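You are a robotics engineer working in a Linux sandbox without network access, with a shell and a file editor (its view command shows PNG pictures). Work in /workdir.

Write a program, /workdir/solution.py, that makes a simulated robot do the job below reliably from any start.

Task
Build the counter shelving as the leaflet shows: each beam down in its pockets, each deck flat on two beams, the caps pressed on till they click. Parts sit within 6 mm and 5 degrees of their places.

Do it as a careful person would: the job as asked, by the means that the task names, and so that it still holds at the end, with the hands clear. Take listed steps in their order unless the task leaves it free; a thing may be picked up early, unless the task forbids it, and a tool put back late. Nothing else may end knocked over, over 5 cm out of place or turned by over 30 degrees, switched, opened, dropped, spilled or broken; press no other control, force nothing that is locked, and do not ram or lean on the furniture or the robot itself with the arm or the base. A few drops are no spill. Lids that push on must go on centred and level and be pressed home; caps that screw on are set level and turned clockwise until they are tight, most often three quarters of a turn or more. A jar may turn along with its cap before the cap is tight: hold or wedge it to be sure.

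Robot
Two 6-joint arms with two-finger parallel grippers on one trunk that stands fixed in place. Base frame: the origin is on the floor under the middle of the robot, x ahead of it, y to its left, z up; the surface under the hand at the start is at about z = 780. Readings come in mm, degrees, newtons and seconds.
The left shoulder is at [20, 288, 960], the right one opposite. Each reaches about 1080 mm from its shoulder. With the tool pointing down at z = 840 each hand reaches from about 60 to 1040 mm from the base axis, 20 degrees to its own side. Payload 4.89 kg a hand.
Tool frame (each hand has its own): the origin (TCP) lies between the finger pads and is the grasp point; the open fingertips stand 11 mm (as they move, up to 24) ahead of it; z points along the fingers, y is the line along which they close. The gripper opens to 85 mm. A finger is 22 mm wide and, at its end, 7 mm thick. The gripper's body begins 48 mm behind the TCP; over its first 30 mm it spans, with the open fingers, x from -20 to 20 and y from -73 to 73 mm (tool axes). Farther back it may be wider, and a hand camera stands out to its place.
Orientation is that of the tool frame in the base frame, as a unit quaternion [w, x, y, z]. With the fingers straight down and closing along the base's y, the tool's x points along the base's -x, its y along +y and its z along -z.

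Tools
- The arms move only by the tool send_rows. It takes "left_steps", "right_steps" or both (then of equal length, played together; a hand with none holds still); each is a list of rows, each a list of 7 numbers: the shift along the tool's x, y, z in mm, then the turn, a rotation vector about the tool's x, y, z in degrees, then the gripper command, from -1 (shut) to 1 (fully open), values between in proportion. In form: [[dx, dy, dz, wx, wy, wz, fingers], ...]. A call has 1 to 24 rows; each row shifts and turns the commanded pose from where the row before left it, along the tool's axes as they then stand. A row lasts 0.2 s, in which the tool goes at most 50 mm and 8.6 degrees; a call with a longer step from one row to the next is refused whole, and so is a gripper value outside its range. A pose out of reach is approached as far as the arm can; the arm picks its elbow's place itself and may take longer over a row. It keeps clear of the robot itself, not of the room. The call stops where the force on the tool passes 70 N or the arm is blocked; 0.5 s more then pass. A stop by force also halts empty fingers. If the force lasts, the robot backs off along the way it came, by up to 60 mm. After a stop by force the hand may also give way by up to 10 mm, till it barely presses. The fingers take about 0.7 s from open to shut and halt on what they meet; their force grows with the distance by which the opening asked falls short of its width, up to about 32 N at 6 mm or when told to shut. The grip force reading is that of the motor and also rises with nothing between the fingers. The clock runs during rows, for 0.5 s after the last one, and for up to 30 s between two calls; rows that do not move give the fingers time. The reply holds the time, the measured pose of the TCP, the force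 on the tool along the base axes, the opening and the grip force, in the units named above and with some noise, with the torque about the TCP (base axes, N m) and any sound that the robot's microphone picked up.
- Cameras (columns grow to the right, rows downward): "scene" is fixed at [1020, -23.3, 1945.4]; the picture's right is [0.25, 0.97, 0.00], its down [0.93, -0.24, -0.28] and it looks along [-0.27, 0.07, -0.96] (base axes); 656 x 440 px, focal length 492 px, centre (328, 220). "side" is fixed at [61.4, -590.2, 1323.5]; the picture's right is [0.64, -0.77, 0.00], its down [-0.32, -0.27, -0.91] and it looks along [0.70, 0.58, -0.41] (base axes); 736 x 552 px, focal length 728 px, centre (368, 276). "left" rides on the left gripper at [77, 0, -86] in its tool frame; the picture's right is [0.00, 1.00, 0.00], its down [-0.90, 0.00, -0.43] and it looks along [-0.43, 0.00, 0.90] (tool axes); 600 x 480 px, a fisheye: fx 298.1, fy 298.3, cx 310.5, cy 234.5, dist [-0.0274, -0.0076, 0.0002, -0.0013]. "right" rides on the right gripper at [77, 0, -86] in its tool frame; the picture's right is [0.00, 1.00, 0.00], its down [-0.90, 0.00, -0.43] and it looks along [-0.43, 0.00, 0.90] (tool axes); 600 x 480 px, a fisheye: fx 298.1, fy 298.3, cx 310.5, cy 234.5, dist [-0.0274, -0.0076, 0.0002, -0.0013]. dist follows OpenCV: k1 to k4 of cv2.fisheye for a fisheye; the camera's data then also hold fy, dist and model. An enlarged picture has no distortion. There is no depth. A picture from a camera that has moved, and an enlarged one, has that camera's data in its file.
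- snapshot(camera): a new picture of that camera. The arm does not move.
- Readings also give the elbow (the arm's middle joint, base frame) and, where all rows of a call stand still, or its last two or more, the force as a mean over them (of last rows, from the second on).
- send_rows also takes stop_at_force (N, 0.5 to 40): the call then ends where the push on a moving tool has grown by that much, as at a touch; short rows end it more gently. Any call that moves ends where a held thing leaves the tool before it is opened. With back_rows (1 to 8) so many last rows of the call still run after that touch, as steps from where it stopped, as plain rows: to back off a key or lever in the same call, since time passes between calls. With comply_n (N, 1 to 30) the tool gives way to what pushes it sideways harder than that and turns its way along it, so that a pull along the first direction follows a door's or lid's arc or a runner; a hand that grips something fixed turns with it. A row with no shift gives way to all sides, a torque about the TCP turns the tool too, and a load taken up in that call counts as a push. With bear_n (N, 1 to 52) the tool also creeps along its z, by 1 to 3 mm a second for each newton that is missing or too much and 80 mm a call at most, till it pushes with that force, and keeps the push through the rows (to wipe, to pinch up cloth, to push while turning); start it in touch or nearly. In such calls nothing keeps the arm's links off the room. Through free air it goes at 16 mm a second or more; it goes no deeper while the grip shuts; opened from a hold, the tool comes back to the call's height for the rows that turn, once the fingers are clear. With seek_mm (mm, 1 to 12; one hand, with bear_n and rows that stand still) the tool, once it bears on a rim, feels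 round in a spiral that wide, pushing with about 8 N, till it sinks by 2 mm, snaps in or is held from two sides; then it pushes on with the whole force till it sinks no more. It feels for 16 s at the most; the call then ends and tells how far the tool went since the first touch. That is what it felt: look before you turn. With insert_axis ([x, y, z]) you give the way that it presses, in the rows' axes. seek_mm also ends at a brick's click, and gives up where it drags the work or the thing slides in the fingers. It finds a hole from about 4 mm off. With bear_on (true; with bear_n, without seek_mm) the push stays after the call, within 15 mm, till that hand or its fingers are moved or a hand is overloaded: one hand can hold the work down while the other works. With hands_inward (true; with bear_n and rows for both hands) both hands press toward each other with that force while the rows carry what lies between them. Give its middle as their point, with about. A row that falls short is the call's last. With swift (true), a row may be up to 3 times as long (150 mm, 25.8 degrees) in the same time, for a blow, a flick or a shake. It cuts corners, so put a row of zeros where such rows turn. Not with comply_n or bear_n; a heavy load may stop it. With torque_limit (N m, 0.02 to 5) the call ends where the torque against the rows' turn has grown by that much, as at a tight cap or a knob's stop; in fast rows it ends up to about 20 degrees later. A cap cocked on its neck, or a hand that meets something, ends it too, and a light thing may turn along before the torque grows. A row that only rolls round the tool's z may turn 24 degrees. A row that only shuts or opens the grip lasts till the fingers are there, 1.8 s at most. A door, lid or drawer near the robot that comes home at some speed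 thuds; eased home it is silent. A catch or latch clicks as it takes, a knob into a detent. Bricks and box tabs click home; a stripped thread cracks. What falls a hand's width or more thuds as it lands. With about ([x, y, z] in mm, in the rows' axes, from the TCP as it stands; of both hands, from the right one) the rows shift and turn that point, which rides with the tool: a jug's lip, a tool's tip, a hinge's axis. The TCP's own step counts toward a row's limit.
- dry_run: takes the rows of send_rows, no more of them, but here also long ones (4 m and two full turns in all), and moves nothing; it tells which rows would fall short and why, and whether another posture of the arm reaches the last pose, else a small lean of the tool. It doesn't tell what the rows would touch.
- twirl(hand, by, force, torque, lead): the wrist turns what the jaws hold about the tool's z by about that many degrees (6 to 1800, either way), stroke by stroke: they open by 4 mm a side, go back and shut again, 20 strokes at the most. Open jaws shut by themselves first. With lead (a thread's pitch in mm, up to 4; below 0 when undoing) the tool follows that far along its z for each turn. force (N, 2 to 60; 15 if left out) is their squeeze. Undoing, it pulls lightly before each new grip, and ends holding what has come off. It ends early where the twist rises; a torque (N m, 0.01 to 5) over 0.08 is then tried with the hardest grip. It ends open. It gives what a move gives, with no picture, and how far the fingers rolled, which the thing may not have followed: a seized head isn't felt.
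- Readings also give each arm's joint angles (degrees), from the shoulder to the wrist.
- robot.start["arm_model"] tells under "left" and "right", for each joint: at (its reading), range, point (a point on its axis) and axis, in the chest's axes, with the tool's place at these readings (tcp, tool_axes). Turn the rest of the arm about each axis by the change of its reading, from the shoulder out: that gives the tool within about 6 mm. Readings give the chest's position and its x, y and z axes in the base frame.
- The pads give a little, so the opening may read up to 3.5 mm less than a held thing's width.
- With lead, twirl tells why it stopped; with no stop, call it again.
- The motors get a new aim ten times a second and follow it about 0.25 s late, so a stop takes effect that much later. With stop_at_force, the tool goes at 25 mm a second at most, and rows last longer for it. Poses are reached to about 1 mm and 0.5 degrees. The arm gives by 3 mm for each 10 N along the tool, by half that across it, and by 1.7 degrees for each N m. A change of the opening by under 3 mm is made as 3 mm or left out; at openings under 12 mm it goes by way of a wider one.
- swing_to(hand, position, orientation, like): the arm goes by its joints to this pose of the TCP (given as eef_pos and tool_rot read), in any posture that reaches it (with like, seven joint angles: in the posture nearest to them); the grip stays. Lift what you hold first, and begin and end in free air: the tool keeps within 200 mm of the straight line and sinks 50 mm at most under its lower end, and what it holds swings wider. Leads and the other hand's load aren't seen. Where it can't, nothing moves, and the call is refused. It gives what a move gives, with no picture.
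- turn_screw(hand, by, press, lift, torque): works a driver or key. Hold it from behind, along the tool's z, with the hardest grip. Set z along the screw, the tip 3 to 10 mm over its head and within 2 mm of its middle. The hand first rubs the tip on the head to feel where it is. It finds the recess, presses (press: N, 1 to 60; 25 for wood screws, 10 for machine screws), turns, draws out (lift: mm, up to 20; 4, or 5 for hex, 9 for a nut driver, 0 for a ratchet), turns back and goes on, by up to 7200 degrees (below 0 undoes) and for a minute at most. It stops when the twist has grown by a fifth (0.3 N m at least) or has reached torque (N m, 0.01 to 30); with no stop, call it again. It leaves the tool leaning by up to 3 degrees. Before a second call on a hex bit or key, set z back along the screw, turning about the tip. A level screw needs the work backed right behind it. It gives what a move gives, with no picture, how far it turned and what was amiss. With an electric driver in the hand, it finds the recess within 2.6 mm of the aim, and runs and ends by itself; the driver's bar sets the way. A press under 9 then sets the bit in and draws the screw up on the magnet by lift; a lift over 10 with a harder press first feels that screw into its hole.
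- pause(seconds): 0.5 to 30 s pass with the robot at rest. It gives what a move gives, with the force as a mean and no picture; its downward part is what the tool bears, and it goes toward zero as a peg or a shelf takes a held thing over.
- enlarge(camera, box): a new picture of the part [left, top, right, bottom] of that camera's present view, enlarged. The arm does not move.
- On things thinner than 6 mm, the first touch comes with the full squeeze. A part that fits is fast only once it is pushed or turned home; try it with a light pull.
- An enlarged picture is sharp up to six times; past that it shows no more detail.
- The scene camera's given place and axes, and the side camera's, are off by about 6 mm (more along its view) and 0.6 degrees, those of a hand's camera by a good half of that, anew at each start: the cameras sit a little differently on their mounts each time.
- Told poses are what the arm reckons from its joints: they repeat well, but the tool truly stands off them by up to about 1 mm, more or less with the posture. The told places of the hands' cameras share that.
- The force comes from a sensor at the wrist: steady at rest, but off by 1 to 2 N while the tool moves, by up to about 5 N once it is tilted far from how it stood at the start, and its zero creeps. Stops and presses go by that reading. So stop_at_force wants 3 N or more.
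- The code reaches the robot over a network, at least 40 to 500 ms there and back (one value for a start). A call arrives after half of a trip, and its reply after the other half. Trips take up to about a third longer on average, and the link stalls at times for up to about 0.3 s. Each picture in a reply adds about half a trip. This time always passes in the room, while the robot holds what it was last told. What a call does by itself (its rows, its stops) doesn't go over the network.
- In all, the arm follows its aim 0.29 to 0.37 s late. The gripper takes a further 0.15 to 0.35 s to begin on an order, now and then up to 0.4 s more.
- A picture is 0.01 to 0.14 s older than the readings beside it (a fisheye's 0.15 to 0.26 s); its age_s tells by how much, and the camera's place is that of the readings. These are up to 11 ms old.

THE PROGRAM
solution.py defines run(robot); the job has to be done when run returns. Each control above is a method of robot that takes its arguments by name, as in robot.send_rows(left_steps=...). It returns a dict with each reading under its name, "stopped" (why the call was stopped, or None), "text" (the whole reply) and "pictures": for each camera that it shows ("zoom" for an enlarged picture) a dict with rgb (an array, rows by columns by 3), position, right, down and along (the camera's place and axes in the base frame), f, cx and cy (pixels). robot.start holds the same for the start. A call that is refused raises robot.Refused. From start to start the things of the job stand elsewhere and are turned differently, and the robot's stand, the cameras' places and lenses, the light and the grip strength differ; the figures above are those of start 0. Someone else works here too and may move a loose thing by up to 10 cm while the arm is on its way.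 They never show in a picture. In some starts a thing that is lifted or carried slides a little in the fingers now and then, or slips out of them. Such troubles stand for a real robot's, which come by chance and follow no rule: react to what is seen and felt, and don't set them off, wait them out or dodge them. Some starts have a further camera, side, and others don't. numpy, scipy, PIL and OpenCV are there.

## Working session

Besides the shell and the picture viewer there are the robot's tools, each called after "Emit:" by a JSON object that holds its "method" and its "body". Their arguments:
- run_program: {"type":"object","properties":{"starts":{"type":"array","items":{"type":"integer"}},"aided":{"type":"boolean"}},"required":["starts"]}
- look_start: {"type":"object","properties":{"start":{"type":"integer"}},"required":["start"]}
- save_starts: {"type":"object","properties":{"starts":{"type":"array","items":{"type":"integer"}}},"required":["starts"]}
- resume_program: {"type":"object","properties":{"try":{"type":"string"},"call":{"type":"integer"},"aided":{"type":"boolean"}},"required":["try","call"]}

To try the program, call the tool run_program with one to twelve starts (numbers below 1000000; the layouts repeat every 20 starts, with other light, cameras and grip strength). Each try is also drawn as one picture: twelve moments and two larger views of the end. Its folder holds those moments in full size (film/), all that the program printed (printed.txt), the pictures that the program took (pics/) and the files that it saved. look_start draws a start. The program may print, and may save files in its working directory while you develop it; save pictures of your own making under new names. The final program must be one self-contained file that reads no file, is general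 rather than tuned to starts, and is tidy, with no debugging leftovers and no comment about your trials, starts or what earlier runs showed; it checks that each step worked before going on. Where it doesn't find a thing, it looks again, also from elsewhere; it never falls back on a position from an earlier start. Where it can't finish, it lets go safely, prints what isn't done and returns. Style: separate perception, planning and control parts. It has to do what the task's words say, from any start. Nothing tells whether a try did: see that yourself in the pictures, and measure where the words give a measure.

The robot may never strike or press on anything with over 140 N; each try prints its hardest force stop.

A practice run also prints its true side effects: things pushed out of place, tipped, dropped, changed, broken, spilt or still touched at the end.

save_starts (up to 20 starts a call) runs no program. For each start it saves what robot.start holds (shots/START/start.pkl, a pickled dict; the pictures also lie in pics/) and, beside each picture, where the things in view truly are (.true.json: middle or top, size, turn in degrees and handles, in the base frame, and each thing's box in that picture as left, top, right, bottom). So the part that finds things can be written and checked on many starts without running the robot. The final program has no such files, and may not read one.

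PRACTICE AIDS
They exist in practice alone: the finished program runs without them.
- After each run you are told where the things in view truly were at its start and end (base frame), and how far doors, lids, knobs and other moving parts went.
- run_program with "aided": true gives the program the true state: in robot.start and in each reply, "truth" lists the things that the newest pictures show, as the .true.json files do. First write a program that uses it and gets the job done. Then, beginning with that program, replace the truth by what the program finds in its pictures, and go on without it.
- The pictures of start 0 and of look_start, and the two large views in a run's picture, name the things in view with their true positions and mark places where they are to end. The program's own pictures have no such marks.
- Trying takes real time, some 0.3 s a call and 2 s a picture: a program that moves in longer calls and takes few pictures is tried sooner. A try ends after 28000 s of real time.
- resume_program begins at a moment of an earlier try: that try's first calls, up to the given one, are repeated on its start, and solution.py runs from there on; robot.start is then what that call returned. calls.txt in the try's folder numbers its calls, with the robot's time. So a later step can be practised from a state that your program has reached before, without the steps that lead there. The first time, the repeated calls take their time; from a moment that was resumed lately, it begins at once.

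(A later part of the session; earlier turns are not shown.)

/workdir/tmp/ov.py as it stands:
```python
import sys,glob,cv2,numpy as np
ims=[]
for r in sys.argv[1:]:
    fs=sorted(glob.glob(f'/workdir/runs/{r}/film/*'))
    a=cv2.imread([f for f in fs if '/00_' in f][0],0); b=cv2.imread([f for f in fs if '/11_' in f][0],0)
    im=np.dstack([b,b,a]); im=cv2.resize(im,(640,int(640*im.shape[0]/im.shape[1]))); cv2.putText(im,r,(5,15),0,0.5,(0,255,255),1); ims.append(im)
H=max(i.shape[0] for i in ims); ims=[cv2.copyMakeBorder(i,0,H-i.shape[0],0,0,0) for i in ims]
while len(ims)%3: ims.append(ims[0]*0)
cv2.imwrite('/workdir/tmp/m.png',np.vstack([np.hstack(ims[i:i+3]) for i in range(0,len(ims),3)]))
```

Emit:
{"method": "run_program", "body": {"starts": [277,279,264,276,267,270]}}

```text
start 277: the program ran to its end; ended at 2815 s after 1042 calls; force stops 0; side effects: none; picture: runs/060_start277/film.png
truly, at the start (base frame, mm): shelving post middle [1001.0, 71.0, 789.0], turned -127.0 degrees; shelving post middle [1033.0, -134.0, 804.0], turned 160.0 degrees; shelving post middle [978.0, -21.0, 789.0], turned 80.0 degrees; shelving post middle [950.0, -175.0, 794.0], turned -89.0 degrees; shelving beam middle [780.0, -180.0, 799.0], turned -90.0 degrees; shelving beam middle [747.0, -180.0, 799.0], turned -90.0 degrees; shelving beam middle [714.0, -180.0, 799.0], turned -90.0 degrees; shelving beam middle [681.0, -180.0, 799.0], turned -90.0 degrees; shelving beam middle [573.0, -141.0, 791.0], turned -92.0 degrees; shelving beam middle [615.0, -180.0, 799.0], turned -90.0 degrees; shelving deck middle [649.0, 475.0, 806.0], turned -90.0 degrees; shelving deck middle [765.0, 475.0, 806.0], turned -90.0 degrees; shelving deck middle [922.0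, 491.0, 806.0], turned 53.0 degrees; post cap middle [635.0, 332.0, 797.0], turned -90.0 degrees; post cap middle [696.0, 350.0, 797.0], turned 25.0 degrees; post cap middle [635.0, -32.0, 797.0], turned -90.0 degrees
truly, at the end (base frame, mm): shelving post middle [618.0, 40.0, 921.0], turned 90.0 degrees; shelving post middle [698.0, 40.0, 921.0], turned 89.0 degrees; shelving post middle [619.0, 260.0, 921.0], turned 89.0 degrees; shelving post middle [699.0, 259.0, 921.0], turned 90.0 degrees; shelving beam middle [699.0, 150.0, 1019.0], turned -90.0 degrees; shelving beam middle [619.0, 150.0, 944.0], turned -90.0 degrees; shelving beam middle [699.0, 150.0, 944.0], turned -90.0 degrees; shelving beam middle [699.0, 150.0, 869.0], turned -90.0 degrees; shelving beam middle [619.0, 149.0, 869.0], turned -90.0 degrees; shelving beam middle [618.0, 149.0, 1019.0], turned -90.0 degrees; shelving deck middle [660.0, 150.0, 1042.0], turned -91.0 degrees; shelving deck middle [659.0, 150.0, 967.0], turned -91.0 degrees; shelving deck middle [659.0, 149.0, 892.0], turned 90.0 degrees; post cap middle [699.0, 259.0, 1043.0], turned -90.0 degrees; post cap middle [619.0, 259.0, 1043.0], turned -91.0 degrees; post cap middle [699.0, 40.0, 1043.0], turned -91.0 degrees
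The shelving is built.

start 279: the program ran to its end; ended at 1631 s after 773 calls; force stops 0; side effects: none; picture: runs/060_start279/film.png
truly, at the start (base frame, mm): shelving post middle [860.0, -155.0, 812.0], turned -158.0 degrees; shelving post middle [765.0, -249.0, 816.0], turned 179.0 degrees; shelving post middle [976.0, 20.0, 787.0], turned -174.0 degrees; shelving post middle [859.0, -264.0, 913.0], turned 96.0 degrees; shelving beam middle [781.0, -279.0, 799.0], turned -90.0 degrees; shelving beam middle [747.0, -280.0, 799.0], turned -90.0 degrees; shelving beam middle [715.0, -280.0, 799.0], turned -90.0 degrees; shelving beam middle [682.0, -280.0, 799.0], turned -90.0 degrees; shelving beam middle [649.0, -280.0, 799.0], turned -90.0 degrees; shelving beam middle [615.0, -280.0, 799.0], turned -90.0 degrees; shelving deck middle [657.0, 407.0, 806.0], turned 92.0 degrees; shelving deck middle [759.0, 376.0, 806.0], turned -90.0 degrees; shelving deck middle [949.0, 381.0, 805.0], turned 98.0 degrees; post cap middle [578.0, 234.0, 790.0], turned 105.0 degrees; post cap middle [697.0, 232.0, 797.0], turned -90.0 degrees; post cap middle [635.0, -132.0, 797.0], turned -90.0 degrees
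truly, at the end (base frame, mm): shelving post middle [698.0, -59.0, 921.0], turned 90.0 degrees; shelving post middle [617.0, 160.0, 921.0], turned 90.0 degrees; shelving post middle [617.0, -59.0, 921.0], turned 91.0 degrees; shelving post middle [697.0, 160.0, 921.0], turned 90.0 degrees; shelving beam middle [616.0, 51.0, 1019.0], turned -91.0 degrees; shelving beam middle [697.0, 50.0, 1019.0], turned 90.0 degrees; shelving beam middle [697.0, 50.0, 944.0], turned -90.0 degrees; shelving beam middle [697.0, 51.0, 869.0], turned 90.0 degrees; shelving beam middle [617.0, 51.0, 869.0], turned 90.0 degrees; shelving beam middle [617.0, 51.0, 944.0], turned -90.0 degrees; shelving deck middle [657.0, 50.0, 967.0], turned 90.0 degrees; shelving deck middle [658.0, 50.0, 892.0], turned -90.0 degrees; shelving deck middle [659.0, 51.0, 1042.0], turned 90.0 degrees; post cap middle [616.0, -59.0, 1043.0], turned -89.0 degrees; post cap middle [698.0, -58.0, 1043.0], turned -90.0 degrees; post cap middle [697.0, 160.0, 1043.0], turned -89.0 degrees
The shelving is built.

start 264: the program ran to its end; ended at 1803 s after 866 calls; force stops 0; side effects: none; picture: runs/060_start264/film.png
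truly, at the start (base frame, mm): shelving post middle [840.0, -315.0, 825.0], turned -92.0 degrees; shelving post middle [981.0, -42.0, 789.0], turned 79.0 degrees; shelving post middle [963.0, -177.0, 789.0], turned 13.0 degrees; shelving post middle [750.0, -168.0, 819.0], turned -122.0 degrees; shelving beam middle [780.0, -280.0, 799.0], turned -90.0 degrees; shelving beam middle [747.0, -280.0, 799.0], turned -90.0 degrees; shelving beam middle [714.0, -280.0, 799.0], turned -90.0 degrees; shelving beam middle [681.0, -280.0, 799.0], turned -90.0 degrees; shelving beam middle [648.0, -280.0, 799.0], turned -90.0 degrees; shelving beam middle [615.0, -280.0, 799.0], turned -90.0 degrees; shelving deck middle [649.0, 375.0, 806.0], turned -90.0 degrees; shelving deck middle [765.0, 375.0, 806.0], turned -90.0 degrees; shelving deck middle [928.0, 444.0, 803.0], turned -23.0 degrees; post cap middle [651.0, 246.0, 797.0], turned 146.0 degrees; post cap middle [700.0, 232.0, 797.0], turned -90.0 degrees; post cap middle [635.0, -132.0, 797.0], turned -90.0 degrees
truly, at the end (base frame, mm): shelving post middle [699.0, 159.0, 921.0], turned 89.0 degrees; shelving post middle [616.0, -60.0, 921.0], turned 89.0 degrees; shelving post middle [619.0, 160.0, 921.0], turned 89.0 degrees; shelving post middle [697.0, -60.0, 921.0], turned 89.0 degrees; shelving beam middle [698.0, 49.0, 944.0], turned -91.0 degrees; shelving beam middle [698.0, 50.0, 1019.0], turned -91.0 degrees; shelving beam middle [618.0, 50.0, 944.0], turned -91.0 degrees; shelving beam middle [698.0, 50.0, 869.0], turned 90.0 degrees; shelving beam middle [618.0, 50.0, 869.0], turned 89.0 degrees; shelving beam middle [617.0, 51.0, 1019.0], turned -91.0 degrees; shelving deck middle [657.0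, 50.0, 1042.0], turned -91.0 degrees; shelving deck middle [659.0, 50.0, 892.0], turned -91.0 degrees; shelving deck middle [658.0, 50.0, 967.0], turned -91.0 degrees; post cap middle [697.0, -59.0, 1043.0], turned 90.0 degrees; post cap middle [699.0, 159.0, 1043.0], turned -90.0 degrees; post cap middle [619.0, 160.0, 1043.0], turned -90.0 degrees
The shelving is built.

start 276: the program ran to its end; ended at 1740 s after 854 calls; force stops 0; side effects: none; picture: runs/060_start276/film.png
truly, at the start (base frame, mm): shelving post middle [792.0, -171.0, 807.0], turned 95.0 degrees; shelving post middle [755.0, -410.0, 802.0], turned -179.0 degrees; shelving post middle [1047.0, -171.0, 789.0], turned -126.0 degrees; shelving post middle [866.0, -590.0, 796.0], turned 44.0 degrees; shelving beam middle [830.0, -280.0, 799.0], turned -90.0 degrees; shelving beam middle [797.0, -280.0, 799.0], turned -90.0 degrees; shelving beam middle [764.0, -280.0, 799.0], turned -90.0 degrees; shelving beam middle [731.0, -280.0, 799.0], turned -90.0 degrees; shelving beam middle [698.0, -280.0, 799.0], turned -90.0 degrees; shelving beam middle [664.0, -280.0, 799.0], turned -90.0 degrees; shelving deck middle [688.0, 394.0, 806.0], turned 77.0 degrees; shelving deck middle [815.0, 375.0, 806.0], turned -90.0 degrees; shelving deck middle [994.0, 441.0, 803.0], turned -147.0 degrees; post cap middle [685.0, 232.0, 797.0], turned -90.0 degrees; post cap middle [729.0, 223.0, 797.0], turned -39.0 degrees; post cap middle [685.0, -132.0, 797.0], turned -90.0 degrees
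truly, at the end (base frame, mm): shelving post middle [668.0, 159.0, 921.0], turned -90.0 degrees; shelving post middle [749.0, 159.0, 921.0], turned -90.0 degrees; shelving post middle [668.0, -60.0, 921.0], turned 90.0 degrees; shelving post middle [748.0, -60.0, 921.0], turned 90.0 degrees; shelving beam middle [748.0, 49.0, 1019.0], turned 90.0 degrees; shelving beam middle [668.0, 49.0, 944.0], turned -90.0 degrees; shelving beam middle [748.0, 50.0, 944.0], turned -90.0 degrees; shelving beam middle [668.0, 50.0, 869.0], turned -90.0 degrees; shelving beam middle [748.0, 50.0, 869.0], turned -90.0 degrees; shelving beam middle [668.0, 51.0, 1019.0], turned 90.0 degrees; shelving deck middle [709.0, 50.0, 967.0], turned 90.0 degrees; shelving deck middle [709.0, 49.0, 892.0], turned -90.0 degrees; shelving deck middle [710.0, 49.0, 1042.0], turned -90.0 degrees; post cap middle [748.0, -60.0, 1043.0], turned -90.0 degrees; post cap middle [669.0, 159.0, 1043.0], turned -90.0 degrees; post cap middle [749.0, 159.0, 1043.0], turned -90.0 degrees
The shelving is built.

start 267: the program ran to its end; ended at 2013 s after 871 calls; force stops 0; side effects: none; picture: runs/060_start267/film.png
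truly, at the start (base frame, mm): shelving post middle [1096.0, -337.0, 787.0], turned -160.0 degrees; shelving post middle [1074.0, -169.0, 787.0], turned 128.0 degrees; shelving post middle [1010.0, 46.0, 787.0], turned 153.0 degrees; shelving post middle [872.0, -181.0, 825.0], turned -146.0 degrees; shelving beam middle [776.0, -229.0, 801.0], turned -90.0 degrees; shelving beam middle [742.0, -230.0, 799.0], turned -90.0 degrees; shelving beam middle [710.0, -230.0, 801.0], turned -90.0 degrees; shelving beam middle [575.0, -193.0, 791.0], turned 90.0 degrees; shelving beam middle [648.0, -230.0, 799.0], turned -90.0 degrees; shelving beam middle [615.0, -230.0, 799.0], turned -90.0 degrees; shelving deck middle [648.0, 425.0, 806.0], turned -90.0 degrees; shelving deck middle [767.0, 425.0, 806.0], turned -90.0 degrees; shelving deck middle [888.0, 441.0, 806.0], turned 99.0 degrees; post cap middle [574.0, 276.0, 790.0], turned 125.0 degrees; post cap middle [688.0, 308.0, 797.0], turned -76.0 degrees; post cap middle [635.0, -82.0, 797.0], turned -90.0 degrees
truly, at the end (base frame, mm): shelving post middle [617.0, 210.0, 921.0], turned -90.0 degrees; shelving post middle [699.0, -9.0, 921.0], turned 90.0 degrees; shelving post middle [619.0, -10.0, 921.0], turned 90.0 degrees; shelving post middle [698.0, 210.0, 921.0], turned 90.0 degrees; shelving beam middle [699.0, 100.0, 1019.0], turned -90.0 degrees; shelving beam middle [618.0, 100.0, 1019.0], turned 90.0 degrees; shelving beam middle [699.0, 100.0, 944.0], turned -89.0 degrees; shelving beam middle [698.0, 101.0, 869.0], turned 90.0 degrees; shelving beam middle [618.0, 101.0, 869.0], turned -89.0 degrees; shelving beam middle [618.0, 99.0, 944.0], turned -89.0 degrees; shelving deck middle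 [658.0, 100.0, 1042.0], turned -90.0 degrees; shelving deck middle [659.0, 100.0, 892.0], turned -89.0 degrees; shelving deck middle [659.0, 100.0, 967.0], turned 90.0 degrees; post cap middle [619.0, -9.0, 1043.0], turned -91.0 degrees; post cap middle [698.0, 210.0, 1043.0], turned -89.0 degrees; post cap middle [699.0, -9.0, 1043.0], turned -89.0 degrees
The shelving is built.

start 270: the program ran to its end; ended at 2081 s after 893 calls; force stops 0; side effects: none; picture: runs/060_start270/film.png
truly, at the start (base frame, mm): shelving post middle [797.0, -368.0, 822.0], turned 25.0 degrees; shelving post middle [986.0, -267.0, 789.0], turned -116.0 degrees; shelving post middle [970.0, -479.0, 792.0], turned -159.0 degrees; shelving post middle [927.0, -105.0, 805.0], turned -53.0 degrees; shelving beam middle [781.0, -380.0, 799.0], turned -90.0 degrees; shelving beam middle [748.0, -380.0, 799.0], turned -90.0 degrees; shelving beam middle [714.0, -380.0, 799.0], turned -90.0 degrees; shelving beam middle [681.0, -380.0, 799.0], turned -90.0 degrees; shelving beam middle [648.0, -380.0, 799.0], turned -90.0 degrees; shelving beam middle [615.0, -380.0, 799.0], turned -90.0 degrees; shelving deck middle [653.0, 336.0, 806.0], turned -104.0 degrees; shelving deck middle [786.0, 344.0, 803.0], turned 91.0 degrees; shelving deck middle [913.0, 319.0, 806.0], turned 88.0 degrees; post cap middle [788.0, 211.0, 797.0], turned -42.0 degrees; post cap middle [574.0, 139.0, 790.0], turned -64.0 degrees; post cap middle [635.0, -232.0, 797.0], turned -90.0 degrees
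truly, at the end (base frame, mm): shelving post middle [698.0, 60.0, 921.0], turned -90.0 degrees; shelving post middle [699.0, -160.0, 921.0], turned 90.0 degrees; shelving post middle [618.0, 60.0, 921.0], turned 90.0 degrees; shelving post middle [619.0, -160.0, 921.0], turned -90.0 degrees; shelving beam middle [699.0, -50.0, 944.0], turned -90.0 degrees; shelving beam middle [699.0, -49.0, 869.0], turned -90.0 degrees; shelving beam middle [619.0, -49.0, 1019.0], turned -90.0 degrees; shelving beam middle [618.0, -50.0, 944.0], turned 90.0 degrees; shelving beam middle [618.0, -50.0, 869.0], turned 90.0 degrees; shelving beam middle [699.0, -49.0, 1019.0], turned -90.0 degrees; shelving deck middle [659.0, -50.0, 967.0], turned -90.0 degrees; shelving deck middle [659.0, -50.0, 892.0], turned 90.0 degrees; shelving deck middle [659.0, -49.0, 1042.0], turned 90.0 degrees; post cap middle [699.0, 60.0, 1043.0], turned -90.0 degrees; post cap middle [618.0, -159.0, 1043.0], turned 90.0 degrees; post cap middle [699.0, -159.0, 1043.0], turned -91.0 degrees
The shelving is built.
```

```bash
cd /workdir; for r in 277 279 264 276 267 270; do echo "=== $r"; grep -c "MOVE Drag" runs/060_start$r/log.txt; grep -hE "TROUBLE|LOST|leant|thud|HOOK|stopped in row.*left the tool|gone" runs/060_start$r/log.txt | cut -c1-170; grep -h CHECKPOINT runs/060_start$r/log.txt | tail -1; grep -h " stand " runs/060_start$r/log.txt | tail -1 | cut -c1-150; done; python3 tmp/ov.py 060_start{277,279,264,276,267,270}
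```

```text
=== 277
9
c53 p20 t155    reply [heard: thud] [heard]
c77 p30 t210 gone post [1032.7 -132.9 803.5] 0.30
c349 p105 t1054 HOOK PICK [37.0 -0.00 86.3 157.4 0.00 87.3]
c961 p335 t2644 TROUBLE the front left cap doesn't go in
c1040 p369 t2804 CHECKPOINT built 17 real 4353 cpu 592 MB 656
c417 p124 t1296 stand 0.92 159.4 [750.1 153.4 784.1 -0.04 0.16 -1.54] [0.42 -0.36 -0.06]
=== 279
3
c770 p270 t1619 CHECKPOINT built 17 real 2779 cpu 375 MB 656
c203 p63 t509 stand 0.79 120.5 [927.6 54.4 971.8 -3.40 84.8 3.69] [-1.15 1.67 -2.09]
=== 264
6
c571 p190 t1282 gone cap [722.1 -113.3 825.9] 0.01
c703 p241 t1530 TROUBLE the fingers didn't shut on a cap
c709 p244 t1539 gone cap [651.5 245.5 797.2] 0.00
c864 p301 t1795 CHECKPOINT built 17 real 2906 cpu 323 MB 655
c281 p82 t657 stand 0.92 154.5 [748.0 52.3 783.7 -0.12 0.02 -1.63] [0.31 -0.01 -1.37]
=== 276
4
c352 p116 t783 TROUBLE the front beam of level 1 has slid too far in the fingers
c766 p282 t1561    reply [heard: thud stopped in row 7 (left hand): the held thing left the tool; the commanded pose is now the measured one] [heard]
c766 p282 t1561 LOST [718.9 230.6 984.4]
c772 p285 t1570 TROUBLE a part has slipped out of the left hand
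c852 p310 t1729 CHECKPOINT built 17 real 2810 cpu 253 MB 647
c233 p73 t528 stand 0.94 165.0 [798.2 54.4 784.2 0.03 0.38 -1.61] [-1.43 1.96 -0.82]
=== 267
2
c261 p82 t710    reply [stopped in row 7 (left hand): the held thing left the tool; the commanded pose is now the measured one] []
c264 p82 t717 LOST [830.2 94.7 838.8]
c270 p85 t730 TROUBLE a part has slipped out of the left hand
c287 p91 t769    reply [stopped in row 7 (left hand): the held thing left the tool; the commanded pose is now the measured one] []
c290 p91 t776 LOST [830.5 95.3 835.8]
c296 p94 t789 TROUBLE a part has slipped out of the left hand
c868 p313 t2000 CHECKPOINT built 17 real 3569 cpu 385 MB 651
c218 p69 t590 stand 0.81 200.3 [930.3 99.2 972.2 0.66 86.2 -0.70] [-2.01 0.53 -2.68]
=== 270
2
c83 p32 t204    reply [stopped in row 9 (right hand): the held thing left the tool; the commanded pose is now the measured one] []
c86 p32 t211 LOST [974.1 -484.1 846.4]
c92 p35 t222 TROUBLE a part has slipped out of the right hand
c256 p90 t646 TROUBLE the rear beam of level 1 has slid too far in the fingers
c275 p94 t717    reply [stopped in row 6 (right hand): the held thing left the tool; the commanded pose is now the measured one] []
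c278 p94 t723 LOST [684.1 -524.5 833.2]
c284 p97 t733 TROUBLE a part has slipped out of the right hand
c391 p137 t979    reply [stopped in row 13 (left hand): the held thing left the tool; the commanded pose is now the measured one] []
c394 p137 t986 LOST [914.2 319.8 884.3]
c400 p140 t999 TROUBLE a part has slipped out of the left hand
c498 p180 t1213    reply [stopped in row 4 (right hand): the held thing left the tool; the commanded pose is now the measured one] []
c498 p180 t1213 LOST [738.2 -291.9 964.5]
c504 p183 t1224 TROUBLE a part has slipped out of the right hand
c518 p186 t1262 TROUBLE the fingers didn't shut on a beam
c890 p328 t2066 CHECKPOINT built 17 real 3315 cpu 389 MB 663
c186 p66 t473 stand 0.92 179.3 [749.1 -40.9 784.1 -0.03 0.53 -1.04] [-0.62 0.21 -0.72]
```

View /workdir/tmp/m.png

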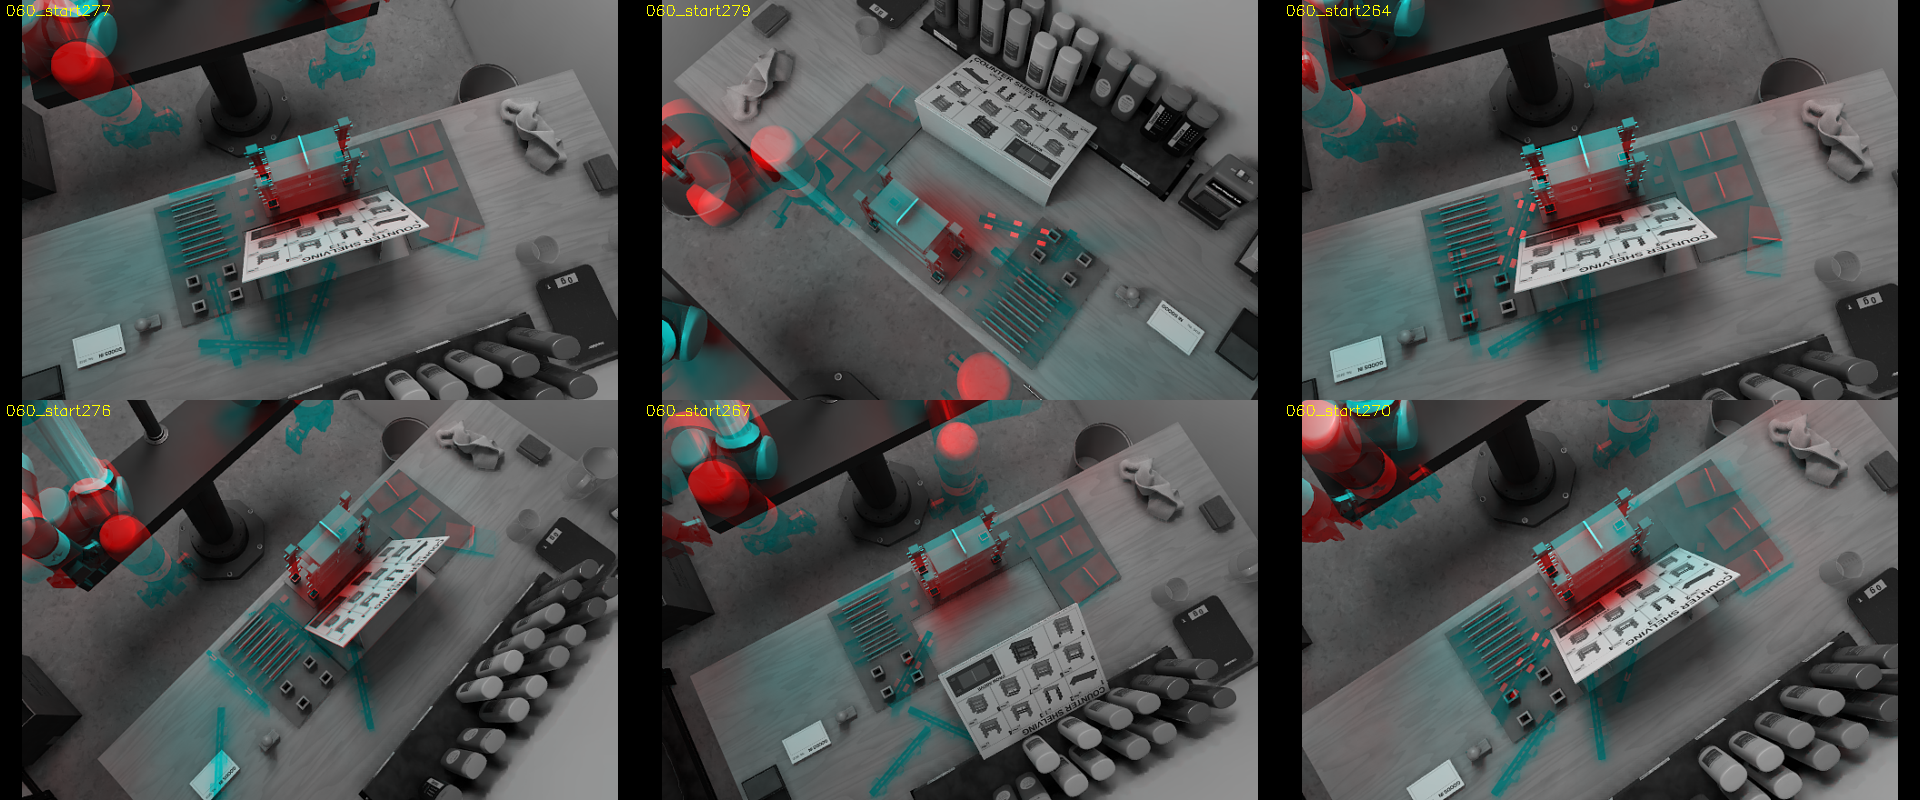

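```bash
cd /workdir; awk '/^c9[3-9][0-9] /' runs/060_start277/log.txt | cut -c1-200 | sed -n 1,90p
```

```text
c930 p318 t2596 shelving 0.59 231.7 [-0.92 -0.19 0.12 -0.06 0.09 -0.19]
c930 p318 t2596 shelving 0.74 729.9 [-0.57 0.53 0.17 0.13 -0.01 0.14]
c930 p318 t2596   post 1 1 0.72 77.3 [-0.24 -0.10 -0.15]
c930 p318 t2596   post 1 -1 0.76 52.3 [0.75 -0.08 -0.34]
c930 p318 t2596   post -1 1 0.71 109.8 [-0.45 -0.60 -0.25]
c930 p318 t2596   post -1 -1 0.81 134.0 [0.09 -0.10 -0.43]
c930 p318 t2596 load 2 False 0.57 21.2 [0.00 0.02 0.06 -0.00 0.00 0.00]
c930 p318 t2596 align [0.07 0.58 -0.63] 0.69 True
c935 p321 t2603 shelving 0.64 231.3 [0.17 -0.25 0.21 -0.07 -0.02 -0.02]
c935 p321 t2603 shelving 0.74 719.0 [-0.68 0.74 0.02 0.17 -0.01 0.13]
c935 p321 t2603   post 1 1 0.76 85.3 [-0.19 0.02 -0.15]
c935 p321 t2603   post 1 -1 0.78 43.9 [0.74 -0.11 -0.34]
c935 p321 t2603   post -1 1 0.74 118.6 [-0.42 -0.73 -0.24]
c935 p321 t2603   post -1 -1 0.82 119.4 [0.01 -0.06 -0.43]
c935 p321 t2603 load 3 False 0.56 30.1 [-0.42 -0.18 0.12 0.00 0.00 0.01]
c935 p321 t2603 align [-0.09 0.37 -0.01] 0.40 True
c937 p321 t2610 descend 6 True [0.30 0.08 8.30] [-0.90 -0.80 0.30] [0.07 -0.14 0.05]
c939 p323 t2610 shelving 0.61 187.5 [-0.29 -0.06 0.11 -0.05 0.08 -0.00]
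c939 p323 t2610 shelving 0.74 710.4 [-0.29 0.62 -0.33 0.22 -0.03 0.12]
c939 p323 t2610   post 1 1 0.71 85.1 [-0.15 0.09 -0.15]
c939 p323 t2610   post 1 -1 0.80 44.9 [0.77 -0.07 -0.34]
c939 p323 t2610   post -1 1 0.74 102.8 [-0.25 -1.32 -0.23]
c939 p323 t2610   post -1 -1 0.82 116.5 [-0.22 0.01 -0.44]
c939 p323 t2610 load 2 False 0.53 21.5 [-0.07 0.15 0.11 -0.01 0.00 0.00]
c939 p323 t2610   then 8.34
c940 p323 t2613 descend 12 True [0.08 0.25 8.31] [-0.50 -0.20 0.40] [0.01 -0.08 0.03]
c942 p325 t2613 shelving 0.62 190.5 [-0.17 -0.34 -0.19 -0.02 0.06 0.07]
c942 p325 t2613 shelving 0.74 709.9 [-0.23 0.97 -0.11 0.23 -0.05 0.04]
c942 p325 t2613   post 1 1 0.73 87.9 [-0.13 0.10 -0.15]
c942 p325 t2613   post 1 -1 0.78 43.7 [0.78 -0.07 -0.34]
c942 p325 t2613   post -1 1 0.74 103.1 [-0.14 -1.59 -0.21]
c942 p325 t2613   post -1 -1 0.82 116.1 [-0.45 0.07 -0.43]
c942 p325 t2613 load 2 False 0.52 21.4 [-0.13 0.09 0.05 -0.00 0.00 0.00]
c942 p325 t2613   then 8.52
c946 p328 t2617 shelving 0.62 244.3 [0.51 -0.05 -0.26 -0.00 -0.07 -0.05]
c946 p328 t2617 shelving 0.75 720.7 [-0.75 1.00 0.23 0.20 -0.01 0.06]
c946 p328 t2617   post 1 1 0.75 88.2 [-0.19 0.01 -0.16]
c946 p328 t2617   post 1 -1 0.78 43.4 [0.78 -0.08 -0.33]
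c946 p328 t2617   post -1 1 0.70 113.9 [-0.20 -1.80 -0.20]
c946 p328 t2617   post -1 -1 0.82 123.5 [-0.45 0.04 -0.43]
c946 p328 t2617 load 3 False 0.56 30.0 [0.01 -0.34 0.06 0.01 0.00 0.00]
c946 p328 t2617 align [0.55 -0.86 1.48] 0.59 True
c948 p328 t2624 descend 6 True [0.23 -0.00 8.81] [-0.40 -1.00 0.20] [0.07 -0.07 0.04]
c950 p330 t2624 shelving 0.60 178.5 [-0.33 0.07 -0.11 -0.03 0.05 0.03]
c950 p330 t2624 shelving 0.74 706.8 [-0.40 0.74 0.12 0.23 -0.01 0.03]
c950 p330 t2624   post 1 1 0.74 86.8 [-0.22 0.00 -0.16]
c950 p330 t2624   post 1 -1 0.79 44.4 [0.78 -0.09 -0.33]
c950 p330 t2624   post -1 1 0.73 99.1 [-0.06 -2.34 -0.19]
c950 p330 t2624   post -1 -1 0.82 116.5 [-0.55 0.09 -0.42]
c950 p330 t2624 load 2 False 0.56 23.0 [0.06 0.27 -0.03 -0.01 0.00 0.00]
c950 p330 t2624   then 8.90
c954 p333 t2628 shelving 0.60 217.9 [0.17 0.04 0.10 0.02 -0.05 -0.01]
c954 p333 t2628 shelving 0.74 721.1 [-0.54 0.76 0.17 0.20 -0.00 0.02]
c954 p333 t2628   post 1 1 0.76 83.9 [-0.26 -0.02 -0.17]
c954 p333 t2628   post 1 -1 0.80 44.6 [0.78 -0.09 -0.33]
c954 p333 t2628   post -1 1 0.71 114.7 [-0.08 -2.71 -0.18]
c954 p333 t2628   post -1 -1 0.82 119.6 [-0.56 0.11 -0.42]
c954 p333 t2628 load 3 False 0.58 35.8 [-0.07 -0.00 0.15 0.00 0.00 0.01]
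c954 p333 t2628 align [-0.10 -0.78 0.06] 0.62 True
c956 p333 t2634 descend 6 True [-0.08 0.14 9.04] [0.10 -0.60 0.90] [0.10 -0.01 0.01]
c958 p335 t2634 shelving 0.60 177.7 [-0.23 -0.01 0.11 -0.05 0.08 0.03]
c958 p335 t2634 shelving 0.74 708.9 [-0.47 0.68 0.05 0.24 -0.03 0.01]
c958 p335 t2634   post 1 1 0.74 85.6 [-0.30 -0.04 -0.18]
c958 p335 t2634   post 1 -1 0.78 43.6 [0.78 -0.11 -0.33]
c958 p335 t2634   post -1 1 0.73 100.1 [-0.17 -3.11 -0.17]
c958 p335 t2634   post -1 -1 0.82 116.6 [-0.67 0.11 -0.41]
c958 p335 t2634 load 2 False 0.55 22.6 [0.24 0.06 0.05 0.00 0.00 -0.00]
c958 p335 t2634   then 9.01
c961 p335 t2644 TROUBLE the front left cap doesn't go in
c961 p335 t2644 INSERT front left cap 0.00
c965 p335 t2663 watched True [-278.3 -48.8 127.2]
c967 p337 t2663 shelving 0.62 174.1 [0.65 0.13 -0.34 0.21 -0.13 -0.05]
c967 p337 t2663 shelving 0.74 680.7 [-1.03 0.74 0.26 0.11 0.05 0.07]
c967 p337 t2663   post 1 1 0.75 97.7 [-0.42 -0.30 -0.19]
c967 p337 t2663   post 1 -1 0.74 32.7 [0.79 -0.10 -0.33]
c967 p337 t2663   post -1 1 0.71 122.7 [-0.07 -3.33 -0.18]
c967 p337 t2663   post -1 -1 0.83 99.0 [-0.60 0.10 -0.39]
c967 p337 t2663 load 2 False 0.39 16.1 [-0.93 0.50 -0.19 -0.02 0.00 -0.01]
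c967 p337 t2663 align [-0.65 -1.67 0.14] 0.44 False
c972 p340 t2670 shelving 0.67 221.0 [-0.27 0.89 -0.48 0.23 -0.02 -0.06]
c972 p340 t2670 shelving 0.73 651.7 [-0.77 -0.09 0.66 -0.08 0.05 0.16]
c972 p340 t2670   post 1 1 0.77 105.1 [-0.46 -0.45 -0.20]
c972 p340 t2670   post 1 -1 0.76 38.9 [0.78 -0.06 -0.34]
c972 p340 t2670   post -1 1 0.72 132.6 [-0.08 -3.36 -0.20]
c972 p340 t2670   post -1 -1 0.83 99.7 [-0.46 0.11 -0.36]
c972 p340 t2670 load 3 False 0.52 28.8 [-0.22 0.03 0.12 -0.00 0.00 -0.00]
c972 p340 t2670 align [-0.11 0.50 -0.66] 0.16 False
c974 p340 t2677 descend 6 True [0.17 -0.45 8.35] [0.20 -0.40 1.30] [0.03 0.03 0.06]
c976 p342 t2677 shelving 0.70 182.1 [0.20 -0.10 -0.44 0.10 0.03 0.26]
c976 p342 t2677 shelving 0.73 624.5 [-0.98 0.18 1.16 -0.14 0.02 -0.04]
```

```bash
cd /workdir; cat tmp/final.py; cat tmp/header.txt; python3 tmp/final.py; wc -l solution.py; grep -n "#" solution.py | grep -v "# -----" | cut -c1-200
```

```text
"""Builds the tidy solution from src (drops the development log lines)."""
import glob, re, ast, sys
src = ''.join(open(f).read() for f in sorted(glob.glob('/workdir/src/*.py')))
src = ''.join(l for l in src.splitlines(True) if not re.match(r'\s*(log|checkpoint)\(', l))
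for a, b in [('except Trouble as trouble:\n                self.inspected', 'except Trouble:\n                self.inspected')]:
    assert src.count(a) == 1, a
    src = src.replace(a, b)
src = open('/workdir/tmp/header.txt').read() + src
tree = ast.parse(src)
names = {}
for n in ast.walk(tree):
    k = n.id if isinstance(n, ast.Name) and isinstance(n.ctx, ast.Load) else n.attr if isinstance(n, ast.Attribute) and isinstance(n.ctx, ast.Load) else None
    if k: names[k] = names.get(k, 0) + 1
for n in ast.walk(tree):
    if isinstance(n, (ast.FunctionDef, ast.ClassDef)) and n.name not in names and not n.name.startswith('__') and n.name != 'run': print('unused def', n.name)
    if isinstance(n, ast.Attribute) and isinstance(n.ctx, ast.Store) and n.attr not in names: print('unused attr', n.attr, n.lineno)
    if isinstance(n, ast.alias) and (n.asname or n.name) not in names: print('unused import', n.name)
    if isinstance(n, ast.FunctionDef):
        loads = {m.id for m in ast.walk(n) if isinstance(m, ast.Name) and isinstance(m.ctx, ast.Load)}
        for m in ast.walk(n):
            if isinstance(m, ast.Name) and isinstance(m.ctx, ast.Store) and m.id not in loads and m.id != '_': print('unused var', n.name, m.id)
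            if isinstance(m, ast.arg) and m.arg not in loads and m.arg != 'self': print('unused arg', n.name, m.arg)
for n in tree.body:
    if isinstance(n, ast.Assign):
        for m in ast.walk(n):
            if isinstance(m, ast.Name) and isinstance(m.ctx, ast.Store) and m.id not in names: print('unused const', m.id)
open(sys.argv[1] if len(sys.argv) > 1 else '/workdir/solution.py', 'w').write(src)
print(len(src.splitlines()), 'lines; longest', max(map(len, src.splitlines())))
"""Builds the counter shelving: four posts, then two beams and a deck on each of three levels, then four caps.

Perception fits models of the parts to the pictures of the hands' cameras. Planning chooses grasps, routes and
viewpoints in that scene. Control carries them out by sight and by feel, and checks each step before the next.
Lengths are in mm, angles in degrees, and a pose is a 4 x 4 matrix in the base frame unless told otherwise.
"""
unused arg along_level target
unused arg attitudes way
unused arg hand opening
unused arg attitudes fine
3284 lines; longest 158
3284 solution.py
153:# What sets a surface off from its surroundings, as weights on log red, green and blue.
816:# How well a pixel fits each surface, from its lightness, redness and blueness against the table's.
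865:        # A post's keyholes count as post; of all that is white, only thin strips count as a deck's handle.
1219:# The robot holds an arm back well before its elbow comes near the other arm.
1653:# The ways in which a part may be laid down, and its height then. A beam that is held upside down is let fall on its side.
1750:            # What lies near the bench's edge is taken last and lifted away from it, lest it fall off.
1757:        # The clutter's bounds reach well above it, so as a last resort the part goes straight up through them.
1906:            # A deck's plate slides over the mat's edge, but its cleats don't unless they are on it already.
2005:            # What is moved from behind may swerve, so that isn't done along the bench's edge.
2040:            # No hand can follow a part through the toppled stand, so it has to come out at the nearer end.
2065:            # At the limit of reach, what is pushed farther off can't be fetched back.
2109:        # Beams that lie on their side suit only some of the slots, so they are used when they can be.
2188:# For the left hand, mirrored for the right: the eye, the place on the bench that it looks at, and its roll.
2384:            # Where the arm falls short of a pose, later rows count from where it got.
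2401:            # Something isn't where it was thought to be: all is to be looked over, and this goal isn't tried again.
2653:            # A post's pockets repeat, so it also fits fairly well when taken to lie a level farther along.
3022:            # The notches over a beam's tabs let it sink deeper when it is the wrong way up.
```

```bash
cd /workdir; awk '/^c(9[7-9][0-9]|10[0-9][0-9]) /' runs/060_start277/log.txt | grep -v "shelving\|  post 1 \|post -1 -1" | cut -c1-200 | sed -n 1,70p; awk '/^c9[12][0-9] /' runs/060_start277/log.txt | grep -v "shelving\|  post " | cut -c1-200; grep -h "descend" runs/0{51,56,59,60}_*/log.txt | awk '{gsub(/[\[\]]/,""); if ($9>3.5 && $9<13) print}' | wc -l
```

```text
c972 p340 t2670   post -1 1 0.72 132.6 [-0.08 -3.36 -0.20]
c972 p340 t2670 load 3 False 0.52 28.8 [-0.22 0.03 0.12 -0.00 0.00 -0.00]
c972 p340 t2670 align [-0.11 0.50 -0.66] 0.16 False
c974 p340 t2677 descend 6 True [0.17 -0.45 8.35] [0.20 -0.40 1.30] [0.03 0.03 0.06]
c976 p342 t2677   post -1 1 0.73 116.0 [-0.09 -3.27 -0.23]
c976 p342 t2677 load 2 False 0.43 16.5 [0.40 -0.26 0.13 0.01 0.00 0.00]
c976 p342 t2677   then 8.74
c980 p345 t2681   post -1 1 0.70 128.6 [-0.15 -2.95 -0.25]
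c980 p345 t2681 load 3 False 0.75 72.1 [2.17 0.73 -5.70 -0.03 20.0 0.09]
c980 p345 t2681 align [0.06 1.48 5.30] 19.8 True
c984 p348 t2687   post -1 1 0.75 184.9 [-0.11 -2.52 -0.31]
c984 p348 t2687 load 3 True 0.73 67.2 [-0.34 -0.22 0.91 -0.01 1.08 0.01]
c984 p348 t2687 align [-0.11 -0.33 -0.38] 1.68 True
c988 p351 t2691   post -1 1 0.76 186.7 [-0.08 -2.37 -0.34]
c988 p351 t2691 load 3 True 0.71 65.3 [0.30 -0.09 -0.25 0.05 0.07 -0.06]
c988 p351 t2691 align [-0.00 0.40 -0.37] 0.34 True
c990 p351 t2698 descend 6 True [0.22 -0.59 0.97] [0.00 -0.20 0.80] [0.05 -0.01 0.05]
c991 p351 t2700   press 2.50 -0.30 [-0.10 0.00 5.50] []
c992 p351 t2702   press 5.00 -0.50 [0.00 0.30 9.90] []
c993 p351 t2704    reply [heard: snap] [heard]
c993 p351 t2704   press 7.50 -1.30 [0.10 1.10 13.1] [snap]
c998 p353 t2710   post -1 1 0.75 141.0 [-0.11 -1.66 -0.37]
c998 p353 t2710 SEATED front left cap 0.68 51.3 [-0.23 0.07 -1.13 0.08 0.05 -0.15]
c998 p353 t2710 CHECKPOINT built 16 real 4212 cpu 587 MB 656
c1004 p355 t2732 inspect cap [700.1 -31.5 795.9] [0.80 0.79 0.77] [[0.76 1.00] [0.75 1.05] [0.76 1.02]]
c1004 p355 t2732 MOVE Pick cap [700.2 -31.3 796.6 -0.28 0.66 90.2] right 2.85 [-6.32 0.00 21.4 0.00 165.0 0.00]
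c1008 p356 t2747 glance 0.85 36.8 [0.23 0.27 -0.00] 0.36
c1010 p356 t2752 approach None [-0.49 0.01 0.34 -0.02 -0.03 -0.17] [-1.60 0.40 1.60]
c1011 p356 t2754 shut 19.6 20 [-1.90 0.30 1.30] 36.8
c1012 p356 t2758 lifted 19.6 [-1.90 0.40 0.50]
c1013 p357 t2758 load 1 False 0.75 30.8 [0.23 -0.50 0.32 -0.02 -0.00 0.05]
c1013 p357 t2758 INSERT front right cap 0.00
c1015 p357 t2768 watched True [-264.5 96.2 129.4]
c1017 p359 t2768   post -1 1 0.83 120.9 [0.04 -1.55 -0.36]
c1017 p359 t2768 load 2 True 0.69 38.2 [-1.08 0.38 0.78 -0.12 3.11 0.10]
c1017 p359 t2768 align [0.19 3.68 1.67] 3.10 True
c1020 p361 t2771   post -1 1 0.84 124.0 [0.11 -1.47 -0.33]
c1020 p361 t2771 load 2 True 0.68 35.8 [-0.25 0.09 0.54 -0.06 1.16 0.08]
c1020 p361 t2771 align [0.23 0.22 0.17] 0.68 True
c1025 p364 t2778   post -1 1 0.87 118.6 [0.19 -1.38 -0.33]
c1025 p364 t2778 load 3 True 0.73 58.2 [1.22 -0.86 -1.14 0.07 -4.30 0.08]
c1025 p364 t2778 align [-0.95 -1.23 0.97] 4.36 False
c1029 p367 t2783   post -1 1 0.87 124.2 [0.28 -1.34 -0.33]
c1029 p367 t2783 load 3 False 0.71 57.0 [0.00 0.16 -0.02 0.02 -0.00 -0.01]
c1029 p367 t2783 align [-0.45 -0.05 0.30] 0.27 False
c1031 p367 t2790 descend 6 True [-0.30 0.10 0.64] [-2.10 0.20 3.00] [-0.10 -0.29 -0.07]
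c1032 p367 t2792   press 2.50 -0.20 [-2.10 0.20 7.80] []
c1033 p367 t2794   press 5.00 -0.20 [-2.20 0.40 11.9] []
c1034 p367 t2796   press 7.50 -0.30 [-2.20 0.60 15.4] []
c1035 p367 t2797    reply [heard: snap] [heard]
c1035 p367 t2797   press 10.0 -1.30 [-2.10 0.30 19.1] [snap]
c1040 p369 t2804   post -1 1 0.88 135.7 [0.42 -1.37 -0.33]
c1040 p369 t2804 SEATED front right cap 0.74 55.4 [0.19 -0.10 -0.95 0.02 -0.00 0.05]
c1040 p369 t2804 CHECKPOINT built 17 real 4353 cpu 592 MB 656
c914 p311 t2560 glance 0.83 27.3 [0.37 -0.19 0.04] 0.15
c916 p311 t2566 approach None [-0.32 0.36 -0.08 0.42 -0.03 0.23] [0.20 0.00 -0.10]
c917 p311 t2568 shut 19.6 20 [0.40 -0.20 0.00] 36.8
c918 p311 t2572 lifted 19.6 [0.40 -0.20 -1.00]
c919 p312 t2572 load 1 False 0.75 22.4 [0.22 0.19 -0.12 -0.03 -0.00 0.00]
c919 p312 t2572 INSERT front left cap 0.00
c922 p312 t2586 watched True [-278.1 -49.2 127.1]
c924 p314 t2586 load 2 True 0.55 29.3 [0.03 -0.79 -0.78 0.06 2.37 -0.04]
c924 p314 t2586 align [0.25 -0.87 -1.31] 2.37 True
c927 p316 t2590 load 2 True 0.59 21.1 [-3.53 0.41 3.92 0.01 -22.7 -0.02]
c927 p316 t2590 align [-0.42 3.75 -3.37] 22.9 True
8
```

```bash
cd /workdir; grep -nE "print\(|open\(|log\(|checkpoint|pickle|truth|import " solution.py | cut -c1-170; python3 -c "import solution; print(solution.run)"; cp solution.py tmp/solution_061.py
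```

```text
7:import contextlib
8:import copy
9:import functools
10:import heapq
11:import itertools
12:import math
14:import cv2
15:import numpy as np
16:from scipy import ndimage, optimize, spatial
17:from scipy.spatial.transform import Rotation
662:        profile = np.log(profile) if span > 5 else profile / profile.mean(1, keepdims=True)
828:    logs = np.log(colours)
1028:        return math.log(sample(view.blurred(0.7), view.project(apply(cap.T, rod(along, 7, 1.75) + middle))[0]).mean())
1110:    lightness = np.log(view.blurred(1.5).mean(2))
3284:    print("Not done: " + ", ".join(map(str, undone)) if undone else "The shelving is built.")
<function run at 0x7f44a4986200>
```

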